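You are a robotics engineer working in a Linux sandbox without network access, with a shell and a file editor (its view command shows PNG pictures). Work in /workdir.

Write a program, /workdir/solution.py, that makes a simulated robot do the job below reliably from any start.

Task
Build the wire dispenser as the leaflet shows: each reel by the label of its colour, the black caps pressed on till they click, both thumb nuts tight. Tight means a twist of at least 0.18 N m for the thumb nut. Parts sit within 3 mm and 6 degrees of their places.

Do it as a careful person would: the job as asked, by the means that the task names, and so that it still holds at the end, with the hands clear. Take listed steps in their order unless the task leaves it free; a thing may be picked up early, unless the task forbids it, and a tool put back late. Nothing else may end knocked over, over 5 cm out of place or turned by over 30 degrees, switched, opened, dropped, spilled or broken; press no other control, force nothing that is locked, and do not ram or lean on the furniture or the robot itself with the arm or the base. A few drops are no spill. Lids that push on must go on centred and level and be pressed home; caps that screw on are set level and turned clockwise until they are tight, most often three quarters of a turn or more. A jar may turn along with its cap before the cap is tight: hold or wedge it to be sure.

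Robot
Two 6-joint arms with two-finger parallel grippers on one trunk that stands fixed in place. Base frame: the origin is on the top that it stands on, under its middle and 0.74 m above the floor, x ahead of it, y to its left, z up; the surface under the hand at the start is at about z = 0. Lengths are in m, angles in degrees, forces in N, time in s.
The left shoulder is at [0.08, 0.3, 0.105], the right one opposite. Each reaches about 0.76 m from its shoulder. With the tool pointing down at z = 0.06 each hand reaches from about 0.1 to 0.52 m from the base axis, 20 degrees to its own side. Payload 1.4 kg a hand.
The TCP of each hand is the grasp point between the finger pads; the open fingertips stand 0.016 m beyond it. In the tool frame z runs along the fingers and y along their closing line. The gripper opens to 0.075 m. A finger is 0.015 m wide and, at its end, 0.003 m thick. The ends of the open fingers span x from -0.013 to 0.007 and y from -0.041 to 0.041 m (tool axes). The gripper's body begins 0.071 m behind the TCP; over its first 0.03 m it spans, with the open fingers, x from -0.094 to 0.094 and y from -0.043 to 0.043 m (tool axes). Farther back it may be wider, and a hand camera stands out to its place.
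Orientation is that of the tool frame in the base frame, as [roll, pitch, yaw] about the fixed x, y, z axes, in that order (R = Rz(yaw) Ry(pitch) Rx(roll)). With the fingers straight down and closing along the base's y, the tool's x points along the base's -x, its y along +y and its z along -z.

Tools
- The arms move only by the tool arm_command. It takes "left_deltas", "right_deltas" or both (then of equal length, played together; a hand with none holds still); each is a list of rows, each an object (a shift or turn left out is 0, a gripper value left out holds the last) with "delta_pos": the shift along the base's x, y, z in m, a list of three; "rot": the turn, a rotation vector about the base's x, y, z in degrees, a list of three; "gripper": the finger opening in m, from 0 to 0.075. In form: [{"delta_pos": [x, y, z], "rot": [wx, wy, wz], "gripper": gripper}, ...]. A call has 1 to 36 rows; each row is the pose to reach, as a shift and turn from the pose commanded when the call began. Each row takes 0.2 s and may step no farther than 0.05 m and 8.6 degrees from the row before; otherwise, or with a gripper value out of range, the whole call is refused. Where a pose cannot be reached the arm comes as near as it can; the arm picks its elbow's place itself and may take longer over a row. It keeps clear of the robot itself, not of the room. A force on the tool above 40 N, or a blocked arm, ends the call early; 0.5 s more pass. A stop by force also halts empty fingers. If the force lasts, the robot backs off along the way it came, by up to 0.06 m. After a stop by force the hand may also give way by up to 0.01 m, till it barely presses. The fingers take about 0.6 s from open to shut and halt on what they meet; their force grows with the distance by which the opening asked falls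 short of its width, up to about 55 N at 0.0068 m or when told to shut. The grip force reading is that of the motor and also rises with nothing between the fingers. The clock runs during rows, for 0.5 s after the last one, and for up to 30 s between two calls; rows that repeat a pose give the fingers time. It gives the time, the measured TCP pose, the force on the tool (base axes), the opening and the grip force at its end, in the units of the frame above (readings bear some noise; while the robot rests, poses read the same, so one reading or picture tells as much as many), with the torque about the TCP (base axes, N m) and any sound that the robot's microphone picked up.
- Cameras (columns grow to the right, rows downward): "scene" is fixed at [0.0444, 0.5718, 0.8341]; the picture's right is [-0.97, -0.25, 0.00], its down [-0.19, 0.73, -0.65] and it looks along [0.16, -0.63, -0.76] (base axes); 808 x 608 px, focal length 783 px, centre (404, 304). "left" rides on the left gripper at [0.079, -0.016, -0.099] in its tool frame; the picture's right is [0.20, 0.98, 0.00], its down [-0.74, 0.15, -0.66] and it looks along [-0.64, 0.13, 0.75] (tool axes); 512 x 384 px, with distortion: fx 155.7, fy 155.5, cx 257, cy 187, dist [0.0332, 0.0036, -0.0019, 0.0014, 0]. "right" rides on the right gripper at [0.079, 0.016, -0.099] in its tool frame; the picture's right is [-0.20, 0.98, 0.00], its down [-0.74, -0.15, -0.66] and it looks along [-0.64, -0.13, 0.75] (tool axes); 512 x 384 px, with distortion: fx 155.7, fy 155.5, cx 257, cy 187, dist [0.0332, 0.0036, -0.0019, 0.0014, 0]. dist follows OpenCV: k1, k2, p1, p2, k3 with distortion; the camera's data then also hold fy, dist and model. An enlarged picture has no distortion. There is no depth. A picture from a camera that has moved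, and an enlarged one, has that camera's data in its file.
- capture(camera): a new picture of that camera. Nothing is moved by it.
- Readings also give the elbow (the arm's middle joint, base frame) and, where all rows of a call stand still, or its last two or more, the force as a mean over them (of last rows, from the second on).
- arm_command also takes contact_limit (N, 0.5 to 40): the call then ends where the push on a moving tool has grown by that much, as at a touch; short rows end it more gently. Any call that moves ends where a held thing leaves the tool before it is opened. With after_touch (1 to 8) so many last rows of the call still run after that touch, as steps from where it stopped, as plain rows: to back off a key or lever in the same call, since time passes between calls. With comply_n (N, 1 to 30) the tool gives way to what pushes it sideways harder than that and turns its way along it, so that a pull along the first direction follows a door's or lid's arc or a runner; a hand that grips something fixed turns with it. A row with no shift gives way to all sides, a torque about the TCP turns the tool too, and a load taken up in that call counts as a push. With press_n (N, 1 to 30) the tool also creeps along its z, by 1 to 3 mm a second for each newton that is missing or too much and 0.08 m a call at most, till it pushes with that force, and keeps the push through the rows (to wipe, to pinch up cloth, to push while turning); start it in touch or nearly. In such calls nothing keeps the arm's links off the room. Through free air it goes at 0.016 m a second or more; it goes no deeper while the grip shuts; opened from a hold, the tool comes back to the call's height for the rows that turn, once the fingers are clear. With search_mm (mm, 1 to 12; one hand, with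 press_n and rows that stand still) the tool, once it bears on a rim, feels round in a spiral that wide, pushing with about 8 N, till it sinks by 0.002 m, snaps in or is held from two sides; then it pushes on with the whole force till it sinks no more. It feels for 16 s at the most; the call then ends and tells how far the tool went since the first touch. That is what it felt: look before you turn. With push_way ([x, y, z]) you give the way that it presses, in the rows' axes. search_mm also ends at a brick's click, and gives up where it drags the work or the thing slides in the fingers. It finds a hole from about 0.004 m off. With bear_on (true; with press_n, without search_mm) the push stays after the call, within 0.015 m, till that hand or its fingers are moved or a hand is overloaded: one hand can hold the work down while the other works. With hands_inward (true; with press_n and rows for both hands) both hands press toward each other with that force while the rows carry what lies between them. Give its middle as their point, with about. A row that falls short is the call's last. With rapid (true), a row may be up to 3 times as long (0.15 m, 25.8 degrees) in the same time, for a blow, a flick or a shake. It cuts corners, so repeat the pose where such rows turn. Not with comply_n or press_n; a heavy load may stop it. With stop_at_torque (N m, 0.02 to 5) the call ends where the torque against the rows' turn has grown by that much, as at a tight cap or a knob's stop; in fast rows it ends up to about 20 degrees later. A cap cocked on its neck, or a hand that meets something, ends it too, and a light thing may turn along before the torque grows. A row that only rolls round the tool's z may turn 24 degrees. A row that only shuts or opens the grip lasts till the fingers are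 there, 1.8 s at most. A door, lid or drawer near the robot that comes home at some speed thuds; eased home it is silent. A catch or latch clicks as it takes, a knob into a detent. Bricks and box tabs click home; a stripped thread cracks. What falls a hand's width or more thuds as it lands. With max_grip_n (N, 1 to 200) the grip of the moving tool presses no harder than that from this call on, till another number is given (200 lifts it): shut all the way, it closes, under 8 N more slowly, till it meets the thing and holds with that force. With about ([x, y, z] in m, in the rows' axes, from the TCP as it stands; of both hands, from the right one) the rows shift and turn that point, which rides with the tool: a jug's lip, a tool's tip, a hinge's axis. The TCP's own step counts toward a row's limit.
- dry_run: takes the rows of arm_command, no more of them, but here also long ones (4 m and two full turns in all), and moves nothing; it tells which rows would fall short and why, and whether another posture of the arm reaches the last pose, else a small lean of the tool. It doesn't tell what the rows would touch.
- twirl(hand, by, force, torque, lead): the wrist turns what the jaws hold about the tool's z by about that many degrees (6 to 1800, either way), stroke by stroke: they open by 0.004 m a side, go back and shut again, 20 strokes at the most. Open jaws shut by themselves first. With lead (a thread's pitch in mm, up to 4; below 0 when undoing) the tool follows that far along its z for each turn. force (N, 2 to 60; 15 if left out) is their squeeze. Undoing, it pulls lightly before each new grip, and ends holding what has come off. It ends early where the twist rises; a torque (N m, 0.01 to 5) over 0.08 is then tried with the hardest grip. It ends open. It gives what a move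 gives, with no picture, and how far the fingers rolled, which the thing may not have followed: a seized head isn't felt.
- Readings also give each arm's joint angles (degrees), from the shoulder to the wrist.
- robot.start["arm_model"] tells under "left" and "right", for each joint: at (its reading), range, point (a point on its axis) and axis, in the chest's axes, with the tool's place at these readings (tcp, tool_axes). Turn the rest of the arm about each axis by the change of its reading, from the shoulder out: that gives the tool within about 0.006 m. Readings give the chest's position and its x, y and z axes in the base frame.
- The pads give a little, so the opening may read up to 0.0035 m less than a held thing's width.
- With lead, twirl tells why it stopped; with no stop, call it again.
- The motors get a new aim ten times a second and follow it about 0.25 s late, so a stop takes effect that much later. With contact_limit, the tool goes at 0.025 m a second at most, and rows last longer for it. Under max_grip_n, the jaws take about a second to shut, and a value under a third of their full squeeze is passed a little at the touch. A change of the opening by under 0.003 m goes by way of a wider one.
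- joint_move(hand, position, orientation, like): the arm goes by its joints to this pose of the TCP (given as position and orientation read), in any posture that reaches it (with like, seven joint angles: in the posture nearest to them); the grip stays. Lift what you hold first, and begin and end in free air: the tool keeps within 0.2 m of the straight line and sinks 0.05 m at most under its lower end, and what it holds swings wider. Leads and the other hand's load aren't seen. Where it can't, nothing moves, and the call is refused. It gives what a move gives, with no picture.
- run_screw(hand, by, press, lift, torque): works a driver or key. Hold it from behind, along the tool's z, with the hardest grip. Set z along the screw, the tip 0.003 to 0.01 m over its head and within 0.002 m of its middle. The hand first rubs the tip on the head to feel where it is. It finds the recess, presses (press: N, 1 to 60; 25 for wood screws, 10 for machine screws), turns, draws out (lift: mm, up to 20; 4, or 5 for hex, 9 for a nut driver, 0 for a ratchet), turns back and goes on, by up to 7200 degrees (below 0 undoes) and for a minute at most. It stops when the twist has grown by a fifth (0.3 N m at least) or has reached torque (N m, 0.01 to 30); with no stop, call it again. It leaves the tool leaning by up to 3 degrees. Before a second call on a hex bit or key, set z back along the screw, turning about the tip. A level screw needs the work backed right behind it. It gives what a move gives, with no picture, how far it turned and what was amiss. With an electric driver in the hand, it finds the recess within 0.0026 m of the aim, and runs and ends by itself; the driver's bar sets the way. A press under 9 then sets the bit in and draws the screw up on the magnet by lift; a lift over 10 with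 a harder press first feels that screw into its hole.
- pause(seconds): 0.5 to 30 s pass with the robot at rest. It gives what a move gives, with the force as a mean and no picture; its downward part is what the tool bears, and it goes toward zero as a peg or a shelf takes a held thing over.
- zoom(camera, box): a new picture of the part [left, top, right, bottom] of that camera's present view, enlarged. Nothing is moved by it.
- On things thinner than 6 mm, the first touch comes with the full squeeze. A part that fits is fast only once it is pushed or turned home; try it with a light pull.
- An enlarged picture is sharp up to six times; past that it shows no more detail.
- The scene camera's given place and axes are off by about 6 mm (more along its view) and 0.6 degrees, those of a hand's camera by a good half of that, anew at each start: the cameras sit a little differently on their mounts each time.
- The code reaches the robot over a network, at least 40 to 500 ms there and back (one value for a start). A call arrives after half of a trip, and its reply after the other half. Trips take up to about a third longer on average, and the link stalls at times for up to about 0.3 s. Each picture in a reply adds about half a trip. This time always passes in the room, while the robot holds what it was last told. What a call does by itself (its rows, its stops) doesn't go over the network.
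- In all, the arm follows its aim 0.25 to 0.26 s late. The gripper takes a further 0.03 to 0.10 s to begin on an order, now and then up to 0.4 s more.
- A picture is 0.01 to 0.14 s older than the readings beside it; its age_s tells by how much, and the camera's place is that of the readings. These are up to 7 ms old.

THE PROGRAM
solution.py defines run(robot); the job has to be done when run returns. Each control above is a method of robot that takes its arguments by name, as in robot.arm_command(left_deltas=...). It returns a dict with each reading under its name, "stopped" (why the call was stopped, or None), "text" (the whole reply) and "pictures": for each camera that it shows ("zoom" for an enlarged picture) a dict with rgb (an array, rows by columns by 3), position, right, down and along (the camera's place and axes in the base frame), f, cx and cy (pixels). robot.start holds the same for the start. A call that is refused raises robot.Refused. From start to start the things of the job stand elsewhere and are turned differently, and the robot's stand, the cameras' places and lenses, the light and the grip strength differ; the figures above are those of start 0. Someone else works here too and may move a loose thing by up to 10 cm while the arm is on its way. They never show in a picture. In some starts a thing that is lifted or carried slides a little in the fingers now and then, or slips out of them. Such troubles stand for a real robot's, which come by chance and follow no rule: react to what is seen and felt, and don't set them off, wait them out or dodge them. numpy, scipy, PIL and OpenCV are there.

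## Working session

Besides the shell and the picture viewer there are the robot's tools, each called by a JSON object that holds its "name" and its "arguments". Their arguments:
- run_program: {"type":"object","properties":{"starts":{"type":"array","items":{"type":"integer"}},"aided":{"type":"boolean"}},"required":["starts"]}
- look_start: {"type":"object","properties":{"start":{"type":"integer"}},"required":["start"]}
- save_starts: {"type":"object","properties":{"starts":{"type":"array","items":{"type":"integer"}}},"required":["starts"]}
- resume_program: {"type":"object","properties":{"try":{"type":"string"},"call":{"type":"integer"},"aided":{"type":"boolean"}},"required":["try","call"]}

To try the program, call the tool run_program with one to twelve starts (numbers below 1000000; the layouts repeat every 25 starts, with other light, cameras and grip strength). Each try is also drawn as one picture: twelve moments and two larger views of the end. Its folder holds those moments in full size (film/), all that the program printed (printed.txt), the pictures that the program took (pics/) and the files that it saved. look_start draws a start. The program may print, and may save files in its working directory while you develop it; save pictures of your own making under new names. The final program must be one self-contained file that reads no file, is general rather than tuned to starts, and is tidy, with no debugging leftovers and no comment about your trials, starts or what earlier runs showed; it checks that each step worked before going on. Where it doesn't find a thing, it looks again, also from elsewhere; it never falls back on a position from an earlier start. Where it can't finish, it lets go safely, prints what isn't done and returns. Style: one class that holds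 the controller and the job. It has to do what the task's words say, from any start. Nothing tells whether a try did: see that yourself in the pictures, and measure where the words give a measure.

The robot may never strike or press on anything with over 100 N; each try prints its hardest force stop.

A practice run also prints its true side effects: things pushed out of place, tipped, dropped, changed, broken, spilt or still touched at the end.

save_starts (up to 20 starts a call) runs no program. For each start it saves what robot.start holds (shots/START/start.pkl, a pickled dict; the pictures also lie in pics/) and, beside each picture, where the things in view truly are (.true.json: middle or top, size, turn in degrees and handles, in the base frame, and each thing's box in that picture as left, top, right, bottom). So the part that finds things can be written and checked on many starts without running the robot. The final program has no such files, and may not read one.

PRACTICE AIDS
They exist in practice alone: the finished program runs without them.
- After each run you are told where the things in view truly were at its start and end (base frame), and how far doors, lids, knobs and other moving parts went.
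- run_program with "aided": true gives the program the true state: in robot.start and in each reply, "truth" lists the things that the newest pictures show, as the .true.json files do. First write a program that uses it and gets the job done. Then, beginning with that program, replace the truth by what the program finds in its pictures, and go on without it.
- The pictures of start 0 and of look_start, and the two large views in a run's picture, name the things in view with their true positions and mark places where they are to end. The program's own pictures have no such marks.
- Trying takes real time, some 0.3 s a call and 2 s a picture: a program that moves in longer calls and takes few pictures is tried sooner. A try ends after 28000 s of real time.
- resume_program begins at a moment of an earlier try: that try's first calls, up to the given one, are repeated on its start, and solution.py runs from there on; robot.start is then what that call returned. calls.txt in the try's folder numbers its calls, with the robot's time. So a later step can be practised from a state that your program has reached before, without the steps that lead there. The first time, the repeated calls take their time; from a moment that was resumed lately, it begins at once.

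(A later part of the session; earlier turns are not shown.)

```bash
cd /workdir && grep -v '^\.\.\.\.' runs/011_start21/printed.txt | cut -c1-230 | head -230
```

```text
[18] survey 
   felt washer: 1.00@0.480,0.246 
   blue reel: 0.97@0.290,0.410 
   green reel: 0.89@0.413,0.391 
   red reel:  
   black cap: 1.00@0.335,-0.150 0.99@0.257,-0.135 0.55@0.088,-0.210 
   nylon roller: 1.00@0.603,-0.271 0.58@0.537,0.035 0.58@0.538,-0.030 0.57@0.538,0.112 0.56@0.538,0.219 0.56@0.538,-0.179 
   guard: 0.90@0.459,-0.223 
   thumb nut: 1.00@0.201,-0.287 1.00@0.443,-0.343
[18] ===== thumb nut [-0.052  0.062] 1093.2
[18] pick thumb nut [ 0.443 -0.343  0.   ] right -6 6 0.8 relay
[21] loose thumb nut 0.99 [ 438.2 -344.7   -1.1] [ 0.8 -0.7 -1.1] 0.0
[23] loose thumb nut 0.91 [ 438.4 -344.5   -1.9] [ 0.2  0.1 -0.9] 0.0
[24]     settle [-0.1 -0.8  1.3]
[25]     settle [ 0.6  0.3 -0.4]
[26]     down [-0.3  0.1  0.4]
[27] take -7 6 0.0248 [0.4, -0.5, 2.5]
[28] aside [ 0.206 -0.026  0.   ] 0
[30] held 1.0 1 [ 0.2  0.4 20.2] [0.6 0.4 0.5] [ 0.   0.2 -0. ]
[34] pick thumb nut [ 0.206 -0.027  0.   ] left -66 6 0.0 direct
[40] loose thumb nut 1.0 [206.5 -29.6   1. ] [-0.9  0.2  1. ] -0.0
[42] loose thumb nut 1.0 [207.1 -28.4   1.9] [0.6 1.2 0.9] -0.0
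[43]     settle [ 0.2 -0.5 -0.4]
[44]     down [0.3 0.3 1.2]
[45]     down [ 0.   0.3 -0.4]
[46] take -66 6 0.0245 [0.8, -1.8, -0.4]
[49] held 1.0 1 [-1.3 -0.2 18.2] [-0.8 -0.2 -0.7] [-0.  -0.6  0. ]
[51] sight left 172 51 [0.28 0.39 0.36 4.46 4.87 2.78] [-0.9  1.6 -0.6] [0.21 0.27 0.02]
[51] line [ -0.9  -2.6 -26.2] [0. 0. 0.] [-1.7, 0.9, 0.1]
[52]     settle [-0.3 -0.8 -0.3]
[53]     settle [ 0.5  0.2 -0. ]
[54]     settle [-0.1 -0.8  0.8]
[55] held 0.96 1 [-1.2 -0.1 18.2] [0.1 0.1 0. ] [ 0. -0. -0.]
[57] sight left 164 46 [0.24 0.34 0.34 4.26 4.8  2.9 ] [-1.2  1.6 -0.5] [ 0.16  0.29 -0.02]
[57] line [ -0.2   0.7 -14.6] [0. 0. 0.] [-1.1, 0.2, 0.3]
[58]   slide [-0.6 -0.4  5.6]
[59] held 0.94 1 [-1.3 -0.2 18.2] [-0. -0.  0.] [-0.   0.8  0. ]
[61] sight left 159 42 [0.22 0.32 0.34 4.25 4.69 3.03] [-1.9  1.3 -1.2] [ 0.24  0.32 -0.07]
[61] line [-0.2  0.3 -6.4] [0. 0. 0.] [2.1, -0.6, 11.9]
[63] sight left 159 42 [0.22 0.33 0.36 4.36 4.87 3.09] [-1.9  1.3 -1.2] [ 0.24  0.28 -0.06]
[65]   stroke 171 [-3.7 -0.8  7.5] [0.0, -0.04, 0.06] [-0.5, 1.8, 6.8] 0.0245
[66]   stroke 111 [-1.1  2.3  7.2] [-0.02, -0.08, 0.08] [2.5, -2.7, 8.9] 0.0245
[67]   stroke 51 [2.5 1.5 6.8] [-0.07, 0.05, 0.08] [0.2, -1.6, 8.7] 0.0245
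[69]   back [-1.4  1.2  0.1]
[71] sight left 151 33 [0.21 0.31 0.35 4.03 5.02 3.03] [-1.4  1.8 -0.6] [0.17 0.25 0.01]
[72] seated thumb nut 0.94 [-0.  0.  6.] [ 0.  -0.1 -0. ]
[74]   stroke 171 [-2.4 -0.6  4.7] [-0.05, -0.03, 0.08] [-3.3, 2.6, 0.5] 0.0245
[75]   stroke 111 [-0.4  1.1  4.7] [0.0, -0.04, 0.04] [-1.2, 1.0, 1.1] 0.0245
[76]   stroke 51 [1.2 0.5 4.7] [-0.1, -0.05, 0.05] [3.3, -1.8, 2.5] 0.0245
[78]   back [-1.9  1.2  1.6]
[80] sight left 150 33 [0.21 0.32 0.38 4.16 5.22 3.1 ] [-1.4  1.4 -0.9] [ 0.19  0.24 -0.05]
[81] seated thumb nut 0.94 [-0.   0.   5.4] [-0.1  0.   0. ]
[83]   stroke 171 [-2.3 -0.4  6.7] [0.1, 0.02, 0.06] [-2.1, 0.8, 0.3] 0.0242
[84]   stroke 111 [-1.   0.9  6.7] [-0.05, -0.07, 0.05] [2.1, -2.5, 4.3] 0.0242
[85]   stroke 51 [1.6 1.2 6.5] [0.06, 0.04, 0.09] [1.0, -1.0, 2.9] 0.0242
[87]   back [-0.1  1.7  0.7]
[89] sight left 149 32 [0.22 0.32 0.37 4.19 5.28 3.12] [-1.4  1.8 -0.6] [0.2  0.28 0.01]
[90] seated thumb nut 0.97 [-0.2  0.1  4.9] [-0.1 -0.   0. ]
[92]   stroke 171 [-1.7 -0.7  4.8] [0.16, 0.03, 0.11] [-2.1, 1.0, 0.0] 0.0244
[93]   stroke 111 [-0.3  0.1  4.8] [-0.01, -0.14, 0.08] [2.6, -2.4, 2.6] 0.0244
[94]   stroke 51 [0.6 0.2 4.7] [-0.1, -0.09, 0.08] [3.8, -1.5, 0.6] 0.0244
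[96]   back [-0.3  1.5  2.2]
[98] sight left 151 33 [0.22 0.32 0.35 4.19 5.14 3.01] [-1.4  1.9 -0.7] [0.16 0.25 0.06]
[99] seated thumb nut 0.97 [-0.1  0.1  4.5] [-0.1 -0.1  0. ]
[101]   stroke 171 [-1.8 -1.   6.1] [0.12, 0.0, 0.08] [-1.4, 0.2, -0.9] 0.0245
[102]   stroke 111 [-0.5  0.4  6.2] [0.0, 0.07, 0.04] [4.7, -3.2, 2.3] 0.0245
[103]   stroke 50 [0.9 0.3 5.9] [-0.07, -0.06, 0.06] [3.6, -2.8, 1.8] 0.0245
[105]   back [-0.4  1.6  2. ]
[107] sight left 150 33 [0.22 0.32 0.39 4.3  5.41 3.09] [-1.5  1.8 -0.8] [0.16 0.24 0.06]
[108] seated thumb nut 0.99 [-0.2  0.2  4. ] [-0.1  0.   0. ]
[110]   stroke 171 [-1.4 -0.8  6.3] [0.02, -0.06, 0.02] [-4.5, 3.3, -1.2] 0.0243
[111]   stroke 111 [-0.6 -0.1  6.3] [0.02, -0.02, 0.06] [0.3, 0.1, 0.3] 0.0243
[112]   stroke 51 [ 0.4 -0.2  6.3] [-0.08, -0.05, 0.06] [3.6, -2.0, 0.3] 0.0243
[114]   back [-0.6  1.3  1.8]
[116] sight left 154 36 [0.23 0.32 0.35 4.14 5.23 3.08] [-1.2  1.9 -0.5] [0.19 0.27 0.06]
[117] seated thumb nut 0.99 [-0.1  0.1  3.6] [-0.1 -0.   0. ]
[119]   stroke 171 [-2.3 -0.6  6.2] [0.02, 0.04, 0.07] [-2.2, 2.3, -0.6] 0.0246
[120]   stroke 110 [-0.6  0.9  6.2] [-0.1, 0.04, 0.05] [1.5, -0.8, -0.1] 0.0246
[121]   stroke 50 [1.4 1.  6. ] [-0.12, -0.08, 0.04] [2.5, -2.9, 1.4] 0.0246
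[123]   back [-1.9  2.1  1.2]
[125] sight left 152 35 [0.22 0.33 0.36 4.22 5.13 3.18] [-1.3  2.  -0.7] [0.2  0.21 0.  ]
[126] seated thumb nut 0.94 [-0.2  0.1  3.1] [-0.1 -0.   0. ]
[128]   stroke 171 [-2.5 -0.9  5.7] [-0.09, 0.07, 0.07] [0.9, 0.7, -0.3] 0.0243
[129]   stroke 111 [-0.5  0.7  5.6] [-0.04, -0.06, 0.03] [2.3, -2.3, 2.5] 0.0243
[130]   stroke 51 [0.8 0.4 5.5] [-0.11, -0.11, 0.06] [2.2, -2.4, 0.2] 0.0243
[132]   back [-1.5  2.6  1.5]
[134] sight left 147 32 [0.24 0.33 0.37 4.28 5.39 3.23] [-1.4  1.6 -0.7] [ 0.23  0.21 -0.08]
[135] seated thumb nut 0.99 [-0.1  0.1  2.9] [-0.1 -0.   0. ]
[137]   stroke 171 [-1.4 -0.7  6.6] [0.05, -0.08, 0.08] [-3.5, 2.9, -0.1] 0.0239
[138]   stroke 111 [-0.4  0.   6.8] [-0.05, -0.12, 0.05] [2.1, -2.5, 2.1] 0.0239
[139]   stroke 51 [ 0.1 -0.   6.7] [-0.11, -0.08, 0.06] [2.5, -1.0, 0.4] 0.0239
[141]   back [-0.6  2.8  0.9]
[143] sight left 149 32 [0.24 0.34 0.38 4.32 5.49 3.27] [-1.2  1.6 -0.5] [ 0.2   0.25 -0.01]
[144] seated thumb nut 0.97 [0.  0.  1.9] [-0.1  0.1  0. ]
[146]   stroke 171 [-1.4 -0.9  6.1] [-0.06, -0.01, 0.06] [-3.5, 2.8, 0.0] 0.0239
[147]   stroke 111 [-0.4 -0.2  6.1] [-0.06, -0.05, 0.06] [1.6, -1.7, 1.3] 0.0239
[148]   stroke 50 [ 0.5 -0.6  5.9] [-0.09, 0.09, -0.01] [3.5, -3.2, 3.7] 0.0239
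[150]   back [-1.4  2.6  1.7]
[152] sight left 148 32 [0.25 0.36 0.39 4.68 5.68 3.44] [-1.   1.8 -0.8] [0.16 0.23 0.03]
[153] seated thumb nut 0.99 [-0.  -0.   1.4] [-0.1  0.1  0. ]
[155]   stroke 171 [-2.2 -0.8  5.7] [-0.06, 0.03, 0.03] [-3.7, 1.8, 0.2] 0.0243
[156]   stroke 111 [-0.7  1.   5.8] [0.08, -0.03, 0.03] [1.0, -1.5, 0.4] 0.0243
[157]   stroke 51 [1.4 1.2 5.5] [-0.1, -0.01, 0.02] [2.7, -3.1, 3.0] 0.0241
[159]   back [-0.3  3.4  1.1]
[161] sight left 144 28 [0.26 0.35 0.38 4.54 5.81 3.41] [-1.4  2.  -0.6] [0.19 0.25 0.04]
[162] seated thumb nut 0.96 [-0.1  0.1  1.4] [-0.1  0.   0. ]
[164]   stroke 171 [ 0.5 -0.7  6. ] [0.14, -0.05, 0.05] [-3.3, 1.2, 0.3] 0.0244
[165]   stroke 111 [ 0.1 -1.5  5.9] [-0.08, -0.07, 0.06] [2.5, -3.6, 2.5] 0.0244
[166]   stroke 52 [-0.9 -1.3  5.8] [-0.07, -0.04, 0.25] [-2.1, 2.9, -0.3] 0.0244
[168]   back [-0.3  2.3  0.8]
[170] sight left 145 28 [0.25 0.36 0.38 4.8  5.7  3.52] [-1.3  1.8 -0.6] [0.16 0.26 0.05]
[171] seated thumb nut 0.96 [-0.3  0.1  0.3] [-0. -0.  0.]
[173]   stroke 172 [-2.  -0.9  6. ] [-0.06, 0.01, 0.16] [-1.0, 1.3, 0.5] 0.0249
[174]   stroke 112 [-0.8  0.5  5.3] [-0.01, -0.05, 0.25] [2.2, -1.7, 0.6] 0.0243
[175]   stroke 51 [1.1 0.6 4.5] [0.01, -0.07, 0.06] [2.6, -2.2, 1.3] 0.0246
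[177]   back [-0.2  1.5  1.3]
[179] sight left 147 29 [0.25 0.34 0.36 4.57 5.49 3.3 ] [-1.2  1.9 -0.4] [0.17 0.25 0.04]
[180] seated thumb nut 0.94 [-0.2  0.1  0.6] [-0.1 -0.   0. ]
[182]   stroke 172 [-3.1 -0.7  6.2] [0.03, 0.02, 0.16] [-3.3, 2.6, 0.4] 0.025
[183]   stroke 112 [-1.1  1.8  6.1] [-0.07, 0.01, 0.26] [2.0, -1.4, 1.6] 0.0243
[184]   stroke 51 [2.6 2.1 5.7] [-0.01, -0.04, 0.05] [0.9, -1.9, -0.1] 0.0247
[186]   back [-0.1  2.8  1.6]
[188] sight left 146 30 [0.24 0.33 0.38 4.36 5.59 3.23] [-1.4  2.  -0.7] [0.2  0.23 0.03]
[189] seated thumb nut 0.93 [-0.1  0.1  0.4] [-0.1  0.   0. ]
[191]   stroke 172 [-1.9 -0.8  6.9] [0.06, -0.03, 0.19] [-2.5, 2.2, 0.0] 0.0252
[192]   stroke 112 [-1.2  1.1  6.4] [-0.02, -0.05, 0.25] [3.2, -1.9, 3.0] 0.0245
[193]   stroke 51 [1.6 1.2 5.4] [0.04, -0.05, 0.05] [-1.2, 0.3, 0.0] 0.0245
[195]   back [-0.6  1.6  0.6]
[197] sight left 145 27 [0.24 0.34 0.38 4.48 5.66 3.29] [-1.5  1.7 -0.3] [0.18 0.19 0.01]
[198] seated thumb nut 0.94 [-0.   0.   0.9] [-0.1  0.1  0. ]
[200]   stroke 171 [-2.3 -0.7  6.4] [0.05, 0.02, 0.15] [-2.1, 1.5, -1.0] 0.0251
[201]   stroke 112 [-0.8  0.2  6. ] [-0.01, -0.07, 0.26] [3.3, -3.1, 4.1] 0.0244
[202]   stroke 50 [1.4 1.5 6. ] [0.03, -0.06, 0.05] [2.8, -2.1, 0.1] 0.0244
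[204]   back [-1.6  0.6  1.8]
[206] sight left 147 29 [0.26 0.36 0.37 4.64 5.68 3.46] [-1.3  1.9 -0.7] [0.17 0.25 0.04]
[207] seated thumb nut 0.96 [-0.1 -0.   0.9] [-0.1  0.   0. ]
[209]   stroke 172 [-3.5 -0.7  5.9] [-0.06, -0.04, 0.2] [-2.4, 2.6, -0.7] 0.0251
[210]   stroke 112 [-0.6  1.9  5.6] [0.02, -0.01, 0.28] [3.6, -4.5, 2.5] 0.0243
[211]   stroke 51 [2.  1.4 5.4] [0.02, -0.04, 0.09] [1.5, -2.0, 0.1] 0.0248
[213]   back [-0.2  2.7  1.5]
[215] sight left 146 32 [0.25 0.34 0.37 4.44 5.66 3.26] [-1.2  1.8 -0.4] [0.15 0.22 0.04]
[216] seated thumb nut 0.94 [-0.  -0.   0.8] [-0.1  0.1  0. ]
[218]   stroke 172 [-2.  -0.9  6.9] [0.06, 0.0, 0.19] [-2.9, 2.2, 0.5] 0.0251
[219]   stroke 112 [-0.7  0.3  5.7] [-0.03, -0.07, 0.25] [2.4, -3.0, 3.0] 0.0242
[220]   stroke 51 [1.5 0.9 5.5] [-0.02, -0.06, 0.06] [2.5, -3.3, -0.3] 0.0244
[222]   back [-0.7  1.5  1.6]
[224] sight left 147 30 [0.24 0.33 0.34 4.37 5.3  3.19] [-1.2  1.5 -0.5] [0.17 0.25 0.  ]
[225] seated thumb nut 0.94 [ 0.1 -0.1  0.5] [-0.1  0.1  0. ]
[227]   stroke 172 [-2.4 -1.1  6.9] [0.07, 0.04, 0.18] [-1.3, -0.1, 0.6] 0.025
[228]   stroke 112 [-1.   1.3  6.5] [0.02, -0.01, 0.29] [3.1, -4.0, 3.6] 0.0245
[229]   stroke 51 [1.9 1.2 5.4] [0.05, 0.07, 0.05] [3.5, -3.4, 1.3] 0.0246
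[231]   back [-0.8  1.   2.2]
[233] sight left 148 30 [0.25 0.34 0.35 4.48 5.36 3.33] [-1.3  1.8 -0.7] [0.18 0.25 0.03]
[234] seated thumb nut 0.94 [-0.1  0.   0.7] [-0.1  0.   0. ]
[236]   stroke 172 [-2.8 -0.9  7.2] [0.04, -0.04, 0.23] [-3.8, 1.6, -0.4] 0.025
[237]   stroke 111 [-5.  11.   7.7] [0.0, -0.03, 0.11] [0.3, 0.4, 2.5] 0.0226
  #238 t=1612.2 arm_command: stopped in row 10 (left hand): | stopped in row 10 (left hand): the held thing left the tool; the commanded pose is now the measured one
[238]   stroke 54 [14.1 15.   8.9] [0.02, 0.06, -0.06] [-1.2, 2.6, -0.7] 0.0001
[240]   back [-1.8  1.   0.5]
[242] sight left 147 31 [0.25 0.34 0.35 4.5  5.33 3.38] [-1.3  1.7 -0.6] [0.18 0.27 0.05]
[243] seated thumb nut 0.93 [-0.1 -0.   0.4] [-0.1 -0.   0. ]
[245]   stroke 172 [-4.2 -0.7  5.7] [0.03, -0.06, 0.17] [-2.4, 1.8, 0.5] 0.0252
[246]   stroke 113 [-0.8  0.7  5.2] [-0.04, -0.04, 0.32] [1.8, -2.8, 1.5] 0.0242
[247]   stroke 51 [1.8 2.  5. ] [0.02, -0.03, 0.08] [0.9, -2.0, 0.1] 0.0246
[249]   back [-0.   2.8  0.8]
[251] sight left 149 34 [0.23 0.33 0.36 4.4  5.3  3.19] [-1.5  1.5 -0.7] [ 0.19  0.25 -0.01]
[252] seated thumb nut 0.93 [-0.1  0.   0.3] [-0.   0.1  0. ]
[254]   stroke 172 [-1.  -0.8  5.9] [0.04, -0.04, 0.17] [-3.2, 2.3, -1.3] 0.0253
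[255]   stroke 112 [-0.6 -0.5  6.4] [-0.03, -0.03, 0.24] [3.2, -3.4, 2.2] 0.0241
[256]   stroke 51 [1.7 1.8 5.4] [0.03, -0.09, 0.07] [0.1, -1.3, -0.4] 0.0245
[258]   back [-3.1  1.4  1.2]
[260] sight left 147 29 [0.26 0.35 0.37 4.42 5.53 3.41] [-1.4  1.8 -0.3] [0.18 0.23 0.03]
[261] seated thumb nut 0.96 [-0.1  0.1  0.9] [-0.1 -0.   0. ]
[263]   stroke 172 [-3.6 -0.5  6.6] [0.07, -0.02, 0.21] [-3.0, 3.1, 0.2] 0.025
[264]   stroke 112 [-1.   1.3  5.6] [-0.06, 0.04, 0.25] [1.6, -1.6, 1.8] 0.0245
[265]   stroke 51 [2.  1.9 5.6] [-0.02, -0.06, 0.05] [3.4, -3.2, -0.3] 0.0246
[267]   back [-0.2  2.6  2.4]
[269] sight left 147 31 [0.26 0.36 0.37 4.7  5.62 3.43] [-1.3  1.9 -0.7] [0.18 0.23 0.05]
[270] seated thumb nut 0.94 [-0.1  0.   0.4] [-0.1 -0.   0. ]
[272]   stroke 172 [-1.6 -1.   5.7] [0.02, -0.02, 0.21] [-2.5, 2.2, 0.5] 0.0249
[273]   stroke 112 [-0.8  0.   6. ] [0.0, 0.05, 0.25] [3.6, -3.5, 3.8] 0.0243
[274]   stroke 51 [1.5 0.9 4.9] [0.03, -0.04, 0.1] [2.5, -3.3, 2.1] 0.0248
[276]   back [-2.   1.9  2.6]
[278] sight left 147 30 [0.26 0.36 0.39 4.63 5.69 3.48] [-1.3  1.9 -0.6] [0.2  0.23 0.02]
[279] seated thumb nut 0.94 [-0.2  0.1  0.5] [-0.1  0.   0. ]
[283] sight left 160 37 [0.36 0.46 0.39 5.01 5.82 3.21] [-1.3  1.1  0.2] [ 0.25  0.19 -0.12]
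[284] seated thumb nut 0.93 [0.  0.  0.7] [-0.1  0.1  0. ]
[284] ===== thumb nut [-0.052 -0.062] 1712.8
[284] pick thumb nut [ 0.201 -0.287  0.   ] right -25 6 0.03 direct
[289] loose thumb nut 0.99 [ 197.2 -288.7    0.9] [ 0.2 -0.7  0.9] -0.0
[291] loose thumb nut 1.0 [ 196.7 -288.2    1.1] [-0.5  0.5  0.2] -0.0
[292]     settle [ 0.8  0.  -0.7]
[293]     down [-0.3  0.1  0.1]
[294] take -25 6 0.0247 [-1.3, 0.2, 2.0]
[297] held 1.0 1 [-0.8  0.4 19.7] [-0.3  0.4  0.4] [-0.   0.7  0. ]
[299] sight right 221 59 [0.45 0.23 0.36 4.28 8.48 1.28] [-1.9  0.8 -0.3] [0.11 0.2  0.01]
[299] line [  0.6   1.2 -23.4] [0. 0. 0.] [-0.6, 0.1, 0.6]
[300]     settle [-0.  -0.4  0.1]
[301] held 0.98 1 [-0.7  0.5 19.7] [ 0.1  0.  -0.1] [-0.   0.3  0. ]
[303] sight right 216 54 [0.35 0.2  0.34 3.97 7.88 1.24] [-1.9  1.  -0.2] [0.11 0.19 0.01]
[303] line [ -0.2   0.4 -14.3] [0. 0. 0.] [-1.2, -0.2, 1.2]
[304]   slide [ 0.5 -0.9  6.3]
[305] held 1.0 1 [-0.8  0.5 19.6] [-0.2  0.  -0.1] [ 0.  -1.7 -0. ]
[307] sight right 211 49 [0.29 0.18 0.32 3.88 7.74 1.25] [-2.6  1.1 -0.9] [0.08 0.2  0.04]
[307] line [-0.9  0.8 -6.9] [0. 0. 0.] [1.6, 2.4, 11.1]
[309] sight right 211 49 [0.31 0.18 0.32 4.17 8.29 1.28] [-2.6  1.1 -0.9] [0.08 0.23 0.04]
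[311]   stroke -105 [ 1.3 -3.4  9. ] [-0.01, 0.01, 0.09] [-2.7, -3.1, 4.3] 0.0245
[312]   stroke -165 [-1.3 -1.1  8.9] [0.01, 0.01, 0.05] [-2.2, -3.2, 2.3] 0.0242
[313]   stroke 135 [-1.6  0.6  8.3] [-0.08, -0.06, 0.06] [2.6, 0.9, 7.0] 0.0242
[315]   back [-3.  -1.8 -0.8]
[317] sight right 208 46 [0.27 0.17 0.35 3.92 8.13 1.32] [-1.9  0.8 -0.4] [0.12 0.21 0.01]
[318] seated thumb nut 1.0 [0.2 0.1 6.1] [0.  0.1 0. ]
[320]   stroke -105 [ 0.7 -0.1  4.1] [0.0, 0.1, 0.09] [0.9, -0.9, 1.3] 0.0244
[321]   stroke -166 [ 0.8 -1.1  3.5] [0.09, 0.0, 0.07] [1.0, 0.9, 4.0] 0.024
[322]   stroke 134 [ 0.1 -2.3  3.4] [-0.05, -0.12, 0.05] [4.6, 3.7, 3.0] 0.024
[324]   back [-5.  -2.4  2.7]
[326] sight right 209 47 [0.31 0.18 0.36 3.95 8.38 1.36] [-2.5  1.4 -0.4] [0.13 0.19 0.06]
[327] seated thumb nut 0.99 [0.2 0.1 6. ] [-0.1  0.1  0. ]
[329]   stroke -105 [1.  0.4 7.4] [0.04, 0.14, 0.08] [-1.8, -1.9, 0.3] 0.0243
[330]   stroke -166 [ 1.4 -1.1  6.9] [0.24, 0.0, 0.06] [1.6, 0.5, 3.2] 0.0243
[331]   stroke 134 [-0.1 -1.5  6.4] [0.01, -0.1, 0.1] [3.1, 2.5, 2.4] 0.0243
[333]   back [-3.7 -3.8  2.3]
[335] sight right 210 48 [0.3  0.18 0.34 4.   8.24 1.33] [-2.6  0.9 -0.5] [0.12 0.22 0.03]
[336] seated thumb nut 0.97 [-0.   0.   5.6] [-0.1  0.   0. ]
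[338]   stroke -105 [ 0.7 -1.6  6.7] [0.04, 0.28, 0.03] [2.0, 0.7, 1.1] 0.0243
[339]   stroke -165 [-0.8 -1.3  6.4] [0.04, 0.04, 0.11] [3.7, 2.9, 3.3] 0.0242
[340]   stroke 134 [-1.7 -0.4  5.7] [0.06, -0.08, 0.05] [2.8, 2.2, 3.4] 0.0242
[342]   back [-3.8 -2.5  1.9]
[344] sight right 211 49 [0.29 0.18 0.35 3.87 8.01 1.31] [-2.6  1.2 -0.1] [0.08 0.2  0.11]
[345] seated thumb nut 0.99 [0.2 0.2 5.2] [-0.1  0.1  0. ]
```

View /workdir/runs/011_start21/film.png

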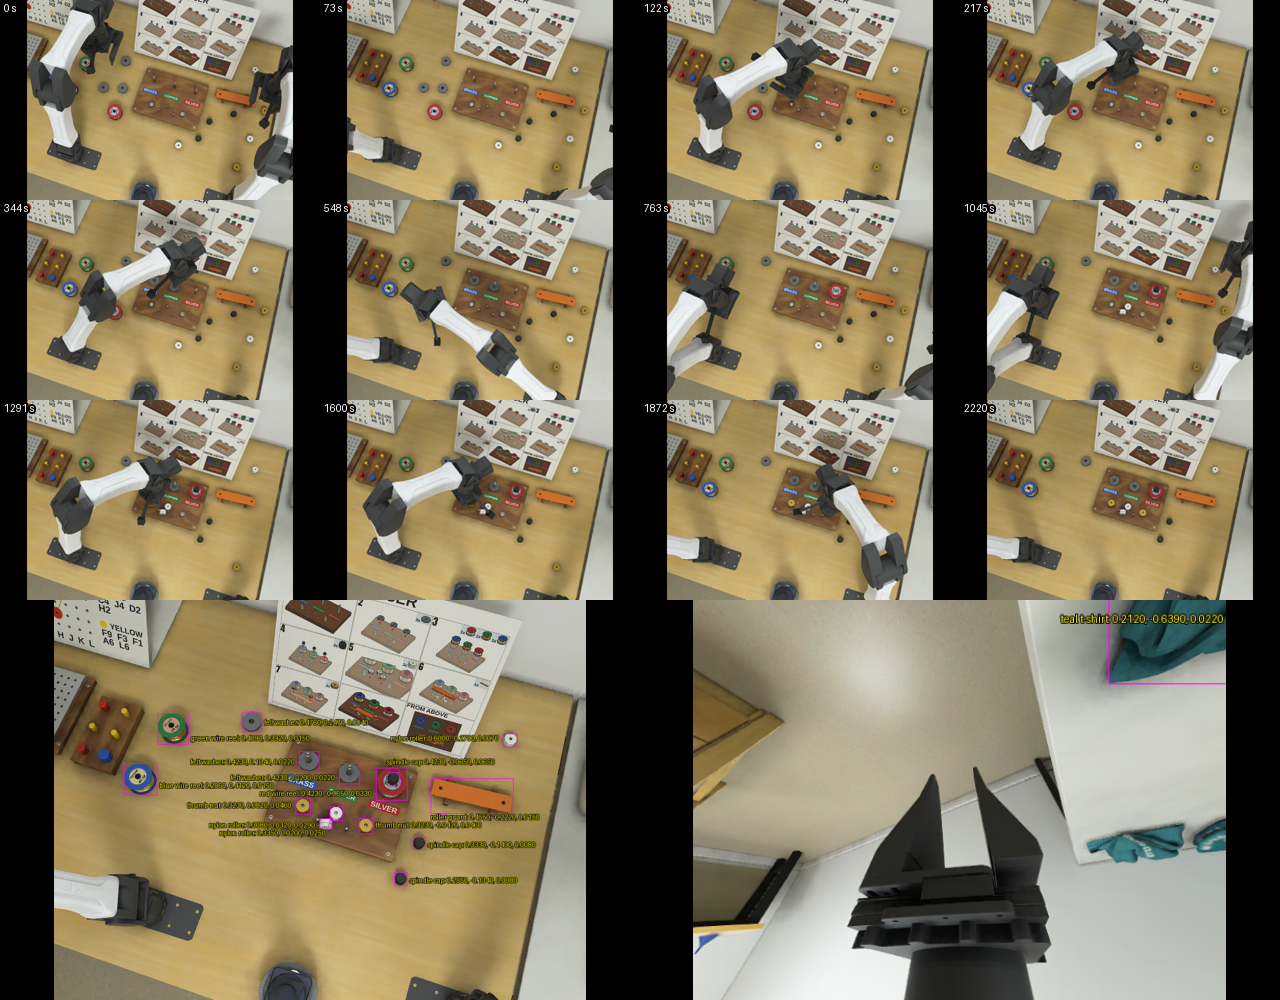

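```bash
cd /workdir && grep -v '^\.\.\.\.' runs/011_start21/printed.txt | cut -c1-200 | sed -n '231,400p' | grep -v sight
```

```text
[347]   stroke -105 [ 0.8 -1.6  6.6] [0.03, 0.15, 0.06] [-1.3, -2.8, -0.2] 0.0243
[348]   stroke -165 [-0.3 -1.5  6.5] [0.06, 0.01, 0.09] [-2.1, -1.9, 0.4] 0.0242
[349]   stroke 134 [-2.  -0.3  6. ] [0.03, -0.02, 0.08] [-1.9, -3.5, -0.1] 0.0242
[351]   back [-4.7 -2.1  3.4]
[354] seated thumb nut 1.0 [0.2 0.1 4.7] [-0.  0.  0.]
[356]   stroke -105 [ 1.5 -0.2  7.7] [-0.06, 0.09, 0.06] [-1.5, -2.2, 0.3] 0.0243
[357]   stroke -165 [ 1.1 -1.2  7.3] [-0.02, 0.01, 0.09] [4.8, 3.0, 5.0] 0.0241
[358]   stroke 134 [-0.5 -1.8  6.5] [-0.04, -0.04, 0.08] [3.4, 2.8, 3.2] 0.0241
[360]   back [-4.6 -2.5  2. ]
[363] seated thumb nut 0.99 [0.2 0.1 4.1] [0.  0.1 0. ]
[365]   stroke -105 [ 0.2 -0.2  6.4] [0.03, 0.1, 0.08] [-1.3, -2.9, 1.6] 0.0244
[366]   stroke -165 [-0.1 -1.1  6.1] [0.1, -0.06, 0.06] [-1.7, -3.5, 0.4] 0.0243
[367]   stroke 134 [-0.7 -1.8  5.3] [-0.08, -0.1, 0.07] [3.7, 3.5, 4.7] 0.0241
[369]   back [-5.1 -1.6  1.9]
[372] seated thumb nut 0.99 [-0.   0.1  3.6] [-0. -0. -0.]
[374]   stroke -105 [1.8 1.2 6.4] [0.05, 0.09, 0.09] [-2.4, -2.9, 2.3] 0.0244
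[375]   stroke -165 [ 2.7 -1.   6.4] [0.05, -0.01, 0.06] [3.2, 2.1, 3.7] 0.0242
[376]   stroke 135 [ 0.4 -3.   5.9] [0.02, -0.15, 0.07] [2.6, 2.8, 1.8] 0.0241
[378]   back [-2.  -1.1  1.7]
[381] seated thumb nut 1.0 [0.1 0.1 3. ] [-0.   0.1  0. ]
[383]   stroke -105 [ 0.7 -1.6  5.9] [0.0, 0.16, 0.08] [2.5, 0.6, 1.0] 0.0241
[384]   stroke -165 [-0.6 -1.2  5.5] [0.07, -0.02, 0.07] [3.6, 2.2, 2.4] 0.024
[385]   stroke 134 [-1.  -0.1  4.9] [-0.02, -0.07, 0.06] [3.3, 1.3, 2.7] 0.024
[387]   back [-3.6 -2.1  1.9]
[390] seated thumb nut 1.0 [0.2 0.1 2.5] [-0.1  0.   0. ]
[392]   stroke -106 [1.1 0.1 6.5] [-0.02, 0.03, 0.04] [-0.2, -1.4, -0.1] 0.0246
[393]   stroke -166 [ 1.3 -1.1  6.1] [0.04, 0.02, 0.08] [4.2, 2.7, 3.2] 0.0244
[394]   stroke 134 [-0.2 -1.9  5.4] [0.04, -0.1, 0.07] [-3.1, -3.3, 0.0] 0.0244
[396]   back [-4.7 -4.8  6. ]
[399] seated thumb nut 0.89 [-0.   0.   2.5] [-0. -0.  0.]
  #400 t=1967.0 arm_command: stopped in row 1 (right hand): | stopped in row 1 (right hand): the held thing left the tool; the commanded pose is now the measured one
[401]   stroke -105 [-7.3 -2.1 13.6] [-0.03, 0.01, 0.06] [-2.2, -2.2, 1.4] 0.0
[402]   stroke -165 [-6.4  5.2 13.4] [0.0, -0.04, 0.05] [0.3, -0.2, 2.3] 0.0
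[403]   stroke 135 [-4.4  6.5 13.2] [0.0, -0.02, 0.06] [1.3, 1.8, 4.9] 0.0
[405]   back [ 1.4 -0.4  1.4]
[408] seated thumb nut 0.99 [0.1 0.1 2.1] [0.  0.1 0. ]
[410]   stroke -105 [ 0.8 -3.4  6. ] [0.01, 0.11, 0.06] [1.6, -0.2, 1.1] 0.0241
[411]   stroke -165 [-1.6 -1.7  5.6] [0.07, 0.03, 0.05] [1.5, 0.3, 3.1] 0.0244
[412]   stroke 134 [-1.6  0.8  5.1] [-0.03, -0.07, 0.06] [2.9, 2.0, 4.5] 0.024
[414]   back [-2.6 -1.5  1.3]
[417] seated thumb nut 0.97 [0.2 0.1 1.6] [-0.   0.1  0. ]
[419]   stroke -105 [ 1.4 -1.8  5.7] [0.06, -0.04, 0.09] [-2.3, -4.0, 0.2] 0.0242
[420]   stroke -166 [-0.1 -1.2  5.3] [-0.03, 0.08, 0.07] [4.4, 2.4, 4.8] 0.0242
[421]   stroke 135 [-2.4  1.1  4.8] [0.0, 0.01, 0.15] [3.0, 3.5, 2.7] 0.025
[423]   back [-1.3 -2.3  2.4]
[426] seated thumb nut 0.99 [ 0.  -0.   1.1] [-0.  0.  0.]
[428]   stroke -104 [ 1.9 -1.6  7.3] [-0.01, 0.05, 0.25] [-1.4, -3.0, 0.5] 0.0246
[429]   stroke -165 [-3.3 -3.   7.2] [-0.02, 0.07, 0.07] [4.1, 2.9, 2.7] 0.0242
[430]   stroke 135 [-3.5  2.4  6.1] [-0.01, -0.05, 0.15] [-0.4, 0.4, 0.4] 0.0251
[432]   back [-0.3 -2.7  2.9]
[435] seated thumb nut 0.94 [0.1 0.1 1.1] [-0.1  0.1  0. ]
[437]   stroke -105 [ 1.6 -2.2  7.1] [0.01, -0.02, 0.25] [-1.6, -3.3, -0.1] 0.0248
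[438]   stroke -165 [-2.5 -2.5  6. ] [0.05, 0.01, 0.09] [0.8, -0.2, 0.0] 0.0244
[439]   stroke 135 [-3.4  2.4  5.6] [-0.03, -0.01, 0.17] [4.4, 2.8, 3.1] 0.025
[441]   back [-0.9 -2.7  2.4]
[444] seated thumb nut 0.99 [0.2 0.1 1.1] [-0.1  0.1  0. ]
[446]   stroke -104 [ 1.5 -2.7  7.4] [0.0, -0.03, 0.2] [-1.3, -2.2, -0.8] 0.0248
[447]   stroke -165 [-6.8 -4.3  7.8] [0.01, -0.03, 0.14] [2.0, 2.7, 1.5] 0.0244
  #448 t=2085.2 arm_command: stopped in row 11 (right hand) | stopped in row 11 (right hand): the held thing left the tool; the commanded pose is now the measured one
[448]   stroke 135 [-13.2  14.7   9. ] [0.02, 0.01, 0.04] [-0.5, 0.0, 0.3] 0.0
[450]   back [ 0.1 -3.2  0.6]
[453] seated thumb nut 0.94 [0.2 0.1 1.4] [-0.  0.  0.]
[455]   stroke -104 [ 1.3 -4.   5.8] [-0.01, 0.02, 0.23] [-2.0, -3.1, 0.8] 0.0246
[456]   stroke -165 [-1.9 -2.1  4.9] [-0.01, -0.05, 0.13] [-1.8, -1.6, -0.4] 0.0243
[457]   stroke 135 [-3.7  1.9  5.1] [0.02, 0.02, 0.16] [1.6, 2.3, 0.7] 0.0252
[459]   back [-1.4 -2.3  1.7]
[462] seated thumb nut 0.99 [0.1 0.1 1.1] [-0.1  0.1  0. ]
[464]   stroke -104 [ 1.6 -2.3  6.5] [-0.01, 0.01, 0.23] [-2.0, -3.2, 0.1] 0.0246
[465]   stroke -165 [-1.7 -2.1  5.1] [-0.01, 0.07, 0.14] [3.8, 3.2, 2.4] 0.0242
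[466]   stroke 135 [-2.6  1.3  4.6] [-0.12, 0.07, 0.13] [4.2, 5.1, 2.8] 0.0249
[468]   back [-0.4 -1.6  2.6]
[471] seated thumb nut 0.97 [0.3 0.2 0.7] [-0.   0.1  0. ]
[473]   stroke -104 [ 1.6 -1.5  6.4] [0.02, 0.06, 0.24] [-1.8, -2.2, 0.0] 0.0248
[474]   stroke -165 [-1.9 -2.6  5.6] [0.07, 0.01, 0.14] [0.5, 0.4, -0.4] 0.024
[475]   stroke 135 [-2.7  1.7  5.3] [0.0, 0.02, 0.14] [3.2, 3.9, 0.6] 0.0249
[477]   back [-2.4 -5.2  5.2]
[480] seated thumb nut 0.97 [0.  0.  1.1] [-0.1  0.   0. ]
  #481 t=2165.6 arm_command: stopped in row 1 (right hand): | stopped in row 1 (right hand): the held thing left the tool; the commanded pose is now the measured one
[482]   stroke -106 [-2.9 -3.8 12.6] [0.02, -0.03, 0.02] [-3.0, -2.9, -0.3] 0.0
[483]   stroke -166 [-5.1 -2.8 12.6] [0.03, -0.02, 0.06] [-0.4, -3.1, 0.7] 0.0
[484]   stroke 134 [-8.1  0.1 12.6] [-0.06, 0.01, 0.04] [-0.7, 0.3, 2.4] 0.0
[486]   back [ 4.5  3.9 -1.1]
[489] seated thumb nut 0.97 [0.2 0.2 1.5] [-0.1  0.1  0. ]
[491]   stroke -105 [ 1.7 -2.5  4.1] [-0.03, -0.04, 0.27] [-1.0, -0.7, 0.9] 0.025
[492]   stroke -166 [ 3.6 -0.7  2.5] [-0.24, -0.1, 0.11] [1.0, 2.0, 0.3] 0.0243
  #493 t=2196.6 arm_command: stopped in row 11 (right hand) | stopped in row 11 (right hand): the held thing left the tool; the commanded pose is now the measured one
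[493]   stroke 133 [ 11.5 -15.5   0.6] [0.03, -0.01, -0.02] [0.9, -1.4, -0.1] 0.0001
[495]   back [-1.8 -0.8  1.6]
[498] seated thumb nut 0.99 [0.1 0.  0.8] [0. 0. 0.]
[503] seated thumb nut 0.93 [0.1 0.1 1.1] [-0.  0.  0.]
cpu 53
```

```bash
cd /workdir && cat dev/t23.py dev/t25.py dev/t26.py dev/pic.py dev/replay.py | cut -c1-240
```

```text
from replay import *
import solution as S,re,collections
D=[];C=collections.Counter()
for run in ['010_start0','010_start21','010_start7','010_start8']:
    st,L,N=load(run)
    class R: start=st
    b=S.DispenserBuilder(R()); arm=b.arms['right']
    print(arm.points[0].round(4))
    for n in N:
        if n['what']!='ray': continue
        c,a,r=L[n['call']]; assert c=='dry_run'
        m=re.search(r'fall short: row ([\d, to]+) \(row (\d+): ([^;]*);',r['text'])
        if not m:
            assert 'fall short' not in r['text'],r['text']
            D.append((n['poses'],None,'ok')); C['ok']+=1; continue
        k=int(m.group(2))-4
        why=m.group(3); C[why+('' if k>0 else ' (pre)')]+=1
        if k>0: D.append((n['poses'],k,why))
print(C)
print(np.degrees(arm.limits),arm.points.round(4),arm.axes.round(2),np.degrees(arm.home_angles),arm.home_pose.round(3),sep='\n')
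pickle.dump((arm,D),open('rays.pkl','wb'))
from replay import *
from scipy.optimize import least_squares
B,F=pickle.load(open('rays2.pkl','rb')); F=[f[::3] for f in F]
foot=np.array([.06,-.3,0]); z=np.array([0,0,1.]); y=np.array([0,1.,0])
def seg(P,a,b):
    d=b-a; t=np.clip(((P-a)*d).sum(-1)/(d*d).sum(-1),0,1); return np.linalg.norm(P-a-t[...,None]*d,axis=-1)
def clear(x,D,K):
    T,sh,el=D; sp=x[:4*K].reshape(K,4); o=x[4*K:]
    P=np.einsum('nij,kj->nki',T[:,:3,:3],sp[:,:3])+T[:,None,:3,3]
    Q=P.copy(); Q[...,1]=-np.abs(Q[...,1])
    return np.stack([seg(Q,foot,foot+z*o[0])-o[1],seg(P,sh[:,None],el[:,None])-o[2],seg(P,z*0,z*o[3])-o[4],seg(Q,foot-y*o[5]+z*o[7],foot+y*o[5]+z*o[7])-o[6]],-1)-sp[:,3,None]
def res(x,K,x0):
    b=clear(x,B,K).reshape(len(B[0]),-1).min(1); f=clear(x,F,K).reshape(len(F[0]),-1).min(1)
    return np.r_[b,np.minimum(f,0),(x-x0)*.1]*1000
sp=np.array([(.085,.018,-.113,.028),(0,.045,0.005,.01),(0,-.045,0.005,.01),(.003,.059,-.05,.024),(.003,-.059,-.05,.024),(-.06,.04,-.075,.04),(-.06,-.04,-.075,.04)])
K=len(sp); x0=np.r_[sp.ravel(),.1,.045,.034,.08,.04,.06,.05,0]
s=least_squares(res,x0,args=(K,x0),loss='soft_l1',f_scale=3,x_scale=.01,max_nfev=50)
print((s.x[:4*K].reshape(K,4)*1000).round(0),(s.x[4*K:]*1000).round(0))
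d=clear(s.x,B,K); am=d.reshape(len(d),-1).argmin(1); print(np.bincount(am,minlength=K*4).reshape(K,4))
b=d.reshape(len(d),-1).min(1)*1000; print(np.percentile(b,[1,5,25,50,75,95,99]).round(1))
f=clear(s.x,F,K).reshape(len(F[0]),-1).min(1)*1000; print(np.percentile(f,[.1,1,5]))
for i in np.argsort(-b)[:8]: print(b[i].round(1),B[0][i][:3,3].round(3),B[0][i][:3,0].round(2),am[i]//4,am[i]%4)
from replay import *
import solution as S
st,L,N=load('009_start8')
class R: start=st
b=S.DispenserBuilder(R()); b.arms=N[-1]['arms']; arm=b.arms['right']
for p,h,l in (((.1635,-.298,0),-59,0),((.1635,-.298,0),94,0),((.1635,-.298,0),63,-10),((.1635,-.298,0),-45,0)):
    print(h,l,[round(S.clearance(arm,S.raised(S.grasp_pose(S.CAP,np.array(p),h,l),z))*1000,1) for z in (0,.02,.04)])
for i in (1556,1557): b.reading=L[i-1][2]; print(S.clearance(arm,b.tool('right')),b.tool('right')[:3,3])
arm=b.arms['right']
print('best clearance map, right arm (rows x, cols y)')
ys=np.arange(-.44,.02,.03); print('     ',' '.join(f'{y:5.2f}' for y in ys))
for x in np.arange(.08,.2,.015):
    row=[]
    for y in ys:
        az=S.azimuth_of(arm,np.array([x,y])); 
        row.append(max(min(S.clearance(arm,S.raised(S.grasp_pose(S.WASHER,np.array([x,y,0]),az+s,l),z)) for z in (0,.012)) for s in range(-105,106,15) for l in (-40,-30,-20,-10,0)))
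    print(f'{x:.3f}',' '.join(f'{v*1000:5.0f}' for v in row))
"""pic.py run call call ... : montage of the pictures taken in these calls (1-based)"""
import sys
from replay import *
from mont import mont
st,L,N=load(sys.argv[1])
ims=[];names=[]
for a in sys.argv[2:]:
    if ':' in a:
        lo,hi=map(int,a.split(':')); idx=range(lo,hi+1)
    else: idx=[int(a)]
    for i in idx:
        for p in L[i-1][2]['pictures'].values():
            ims.append(cv2.imread(p['file'])); names.append(i)
n=len(ims); cols=1 if n==1 else 2 if n<=4 else 3 if n<=9 else 4
mont([cv2.resize(i,(512,384)) if n>1 else i for i in ims],cols,w=None if cols<4 else 400,names=names)
print(n)
import pickle,sys,glob,cv2,numpy as np
sys.path.insert(0,'/workdir')
np.set_printoptions(suppress=True,linewidth=200)
def load(run):
    st,L,N=pickle.load(open(f'/workdir/runs/{run}/log.pkl','rb'))
    fs=sorted(glob.glob(f'/workdir/runs/{run}/pics/*.png'),key=lambda f:int(f.split('/')[-1].split('_')[0]))
    fs=[f for f in fs if int(f.split('/')[-1].split('_')[0])>0]
    k=0
    for c,a,r in L:
        for p in r['pictures'].values(): p['file']=fs[k] if k<len(fs) else None; k+=1
    return st,L,N
def rgb(p):
    p=dict(p); p['rgb']=cv2.imread(p['file'])[...,::-1].copy(); return p
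class Replay:
    def __init__(s,run): s.start,s.L,s.N=load(run); s.i=0
    def __getattr__(s,name):
        def f(**k):
            c,a,r=s.L[s.i]; s.i+=1
            assert c==name,(s.i,c,name)
            r=dict(r); r['pictures']={n:rgb(p) for n,p in r['pictures'].items()}; return r
        return f
```

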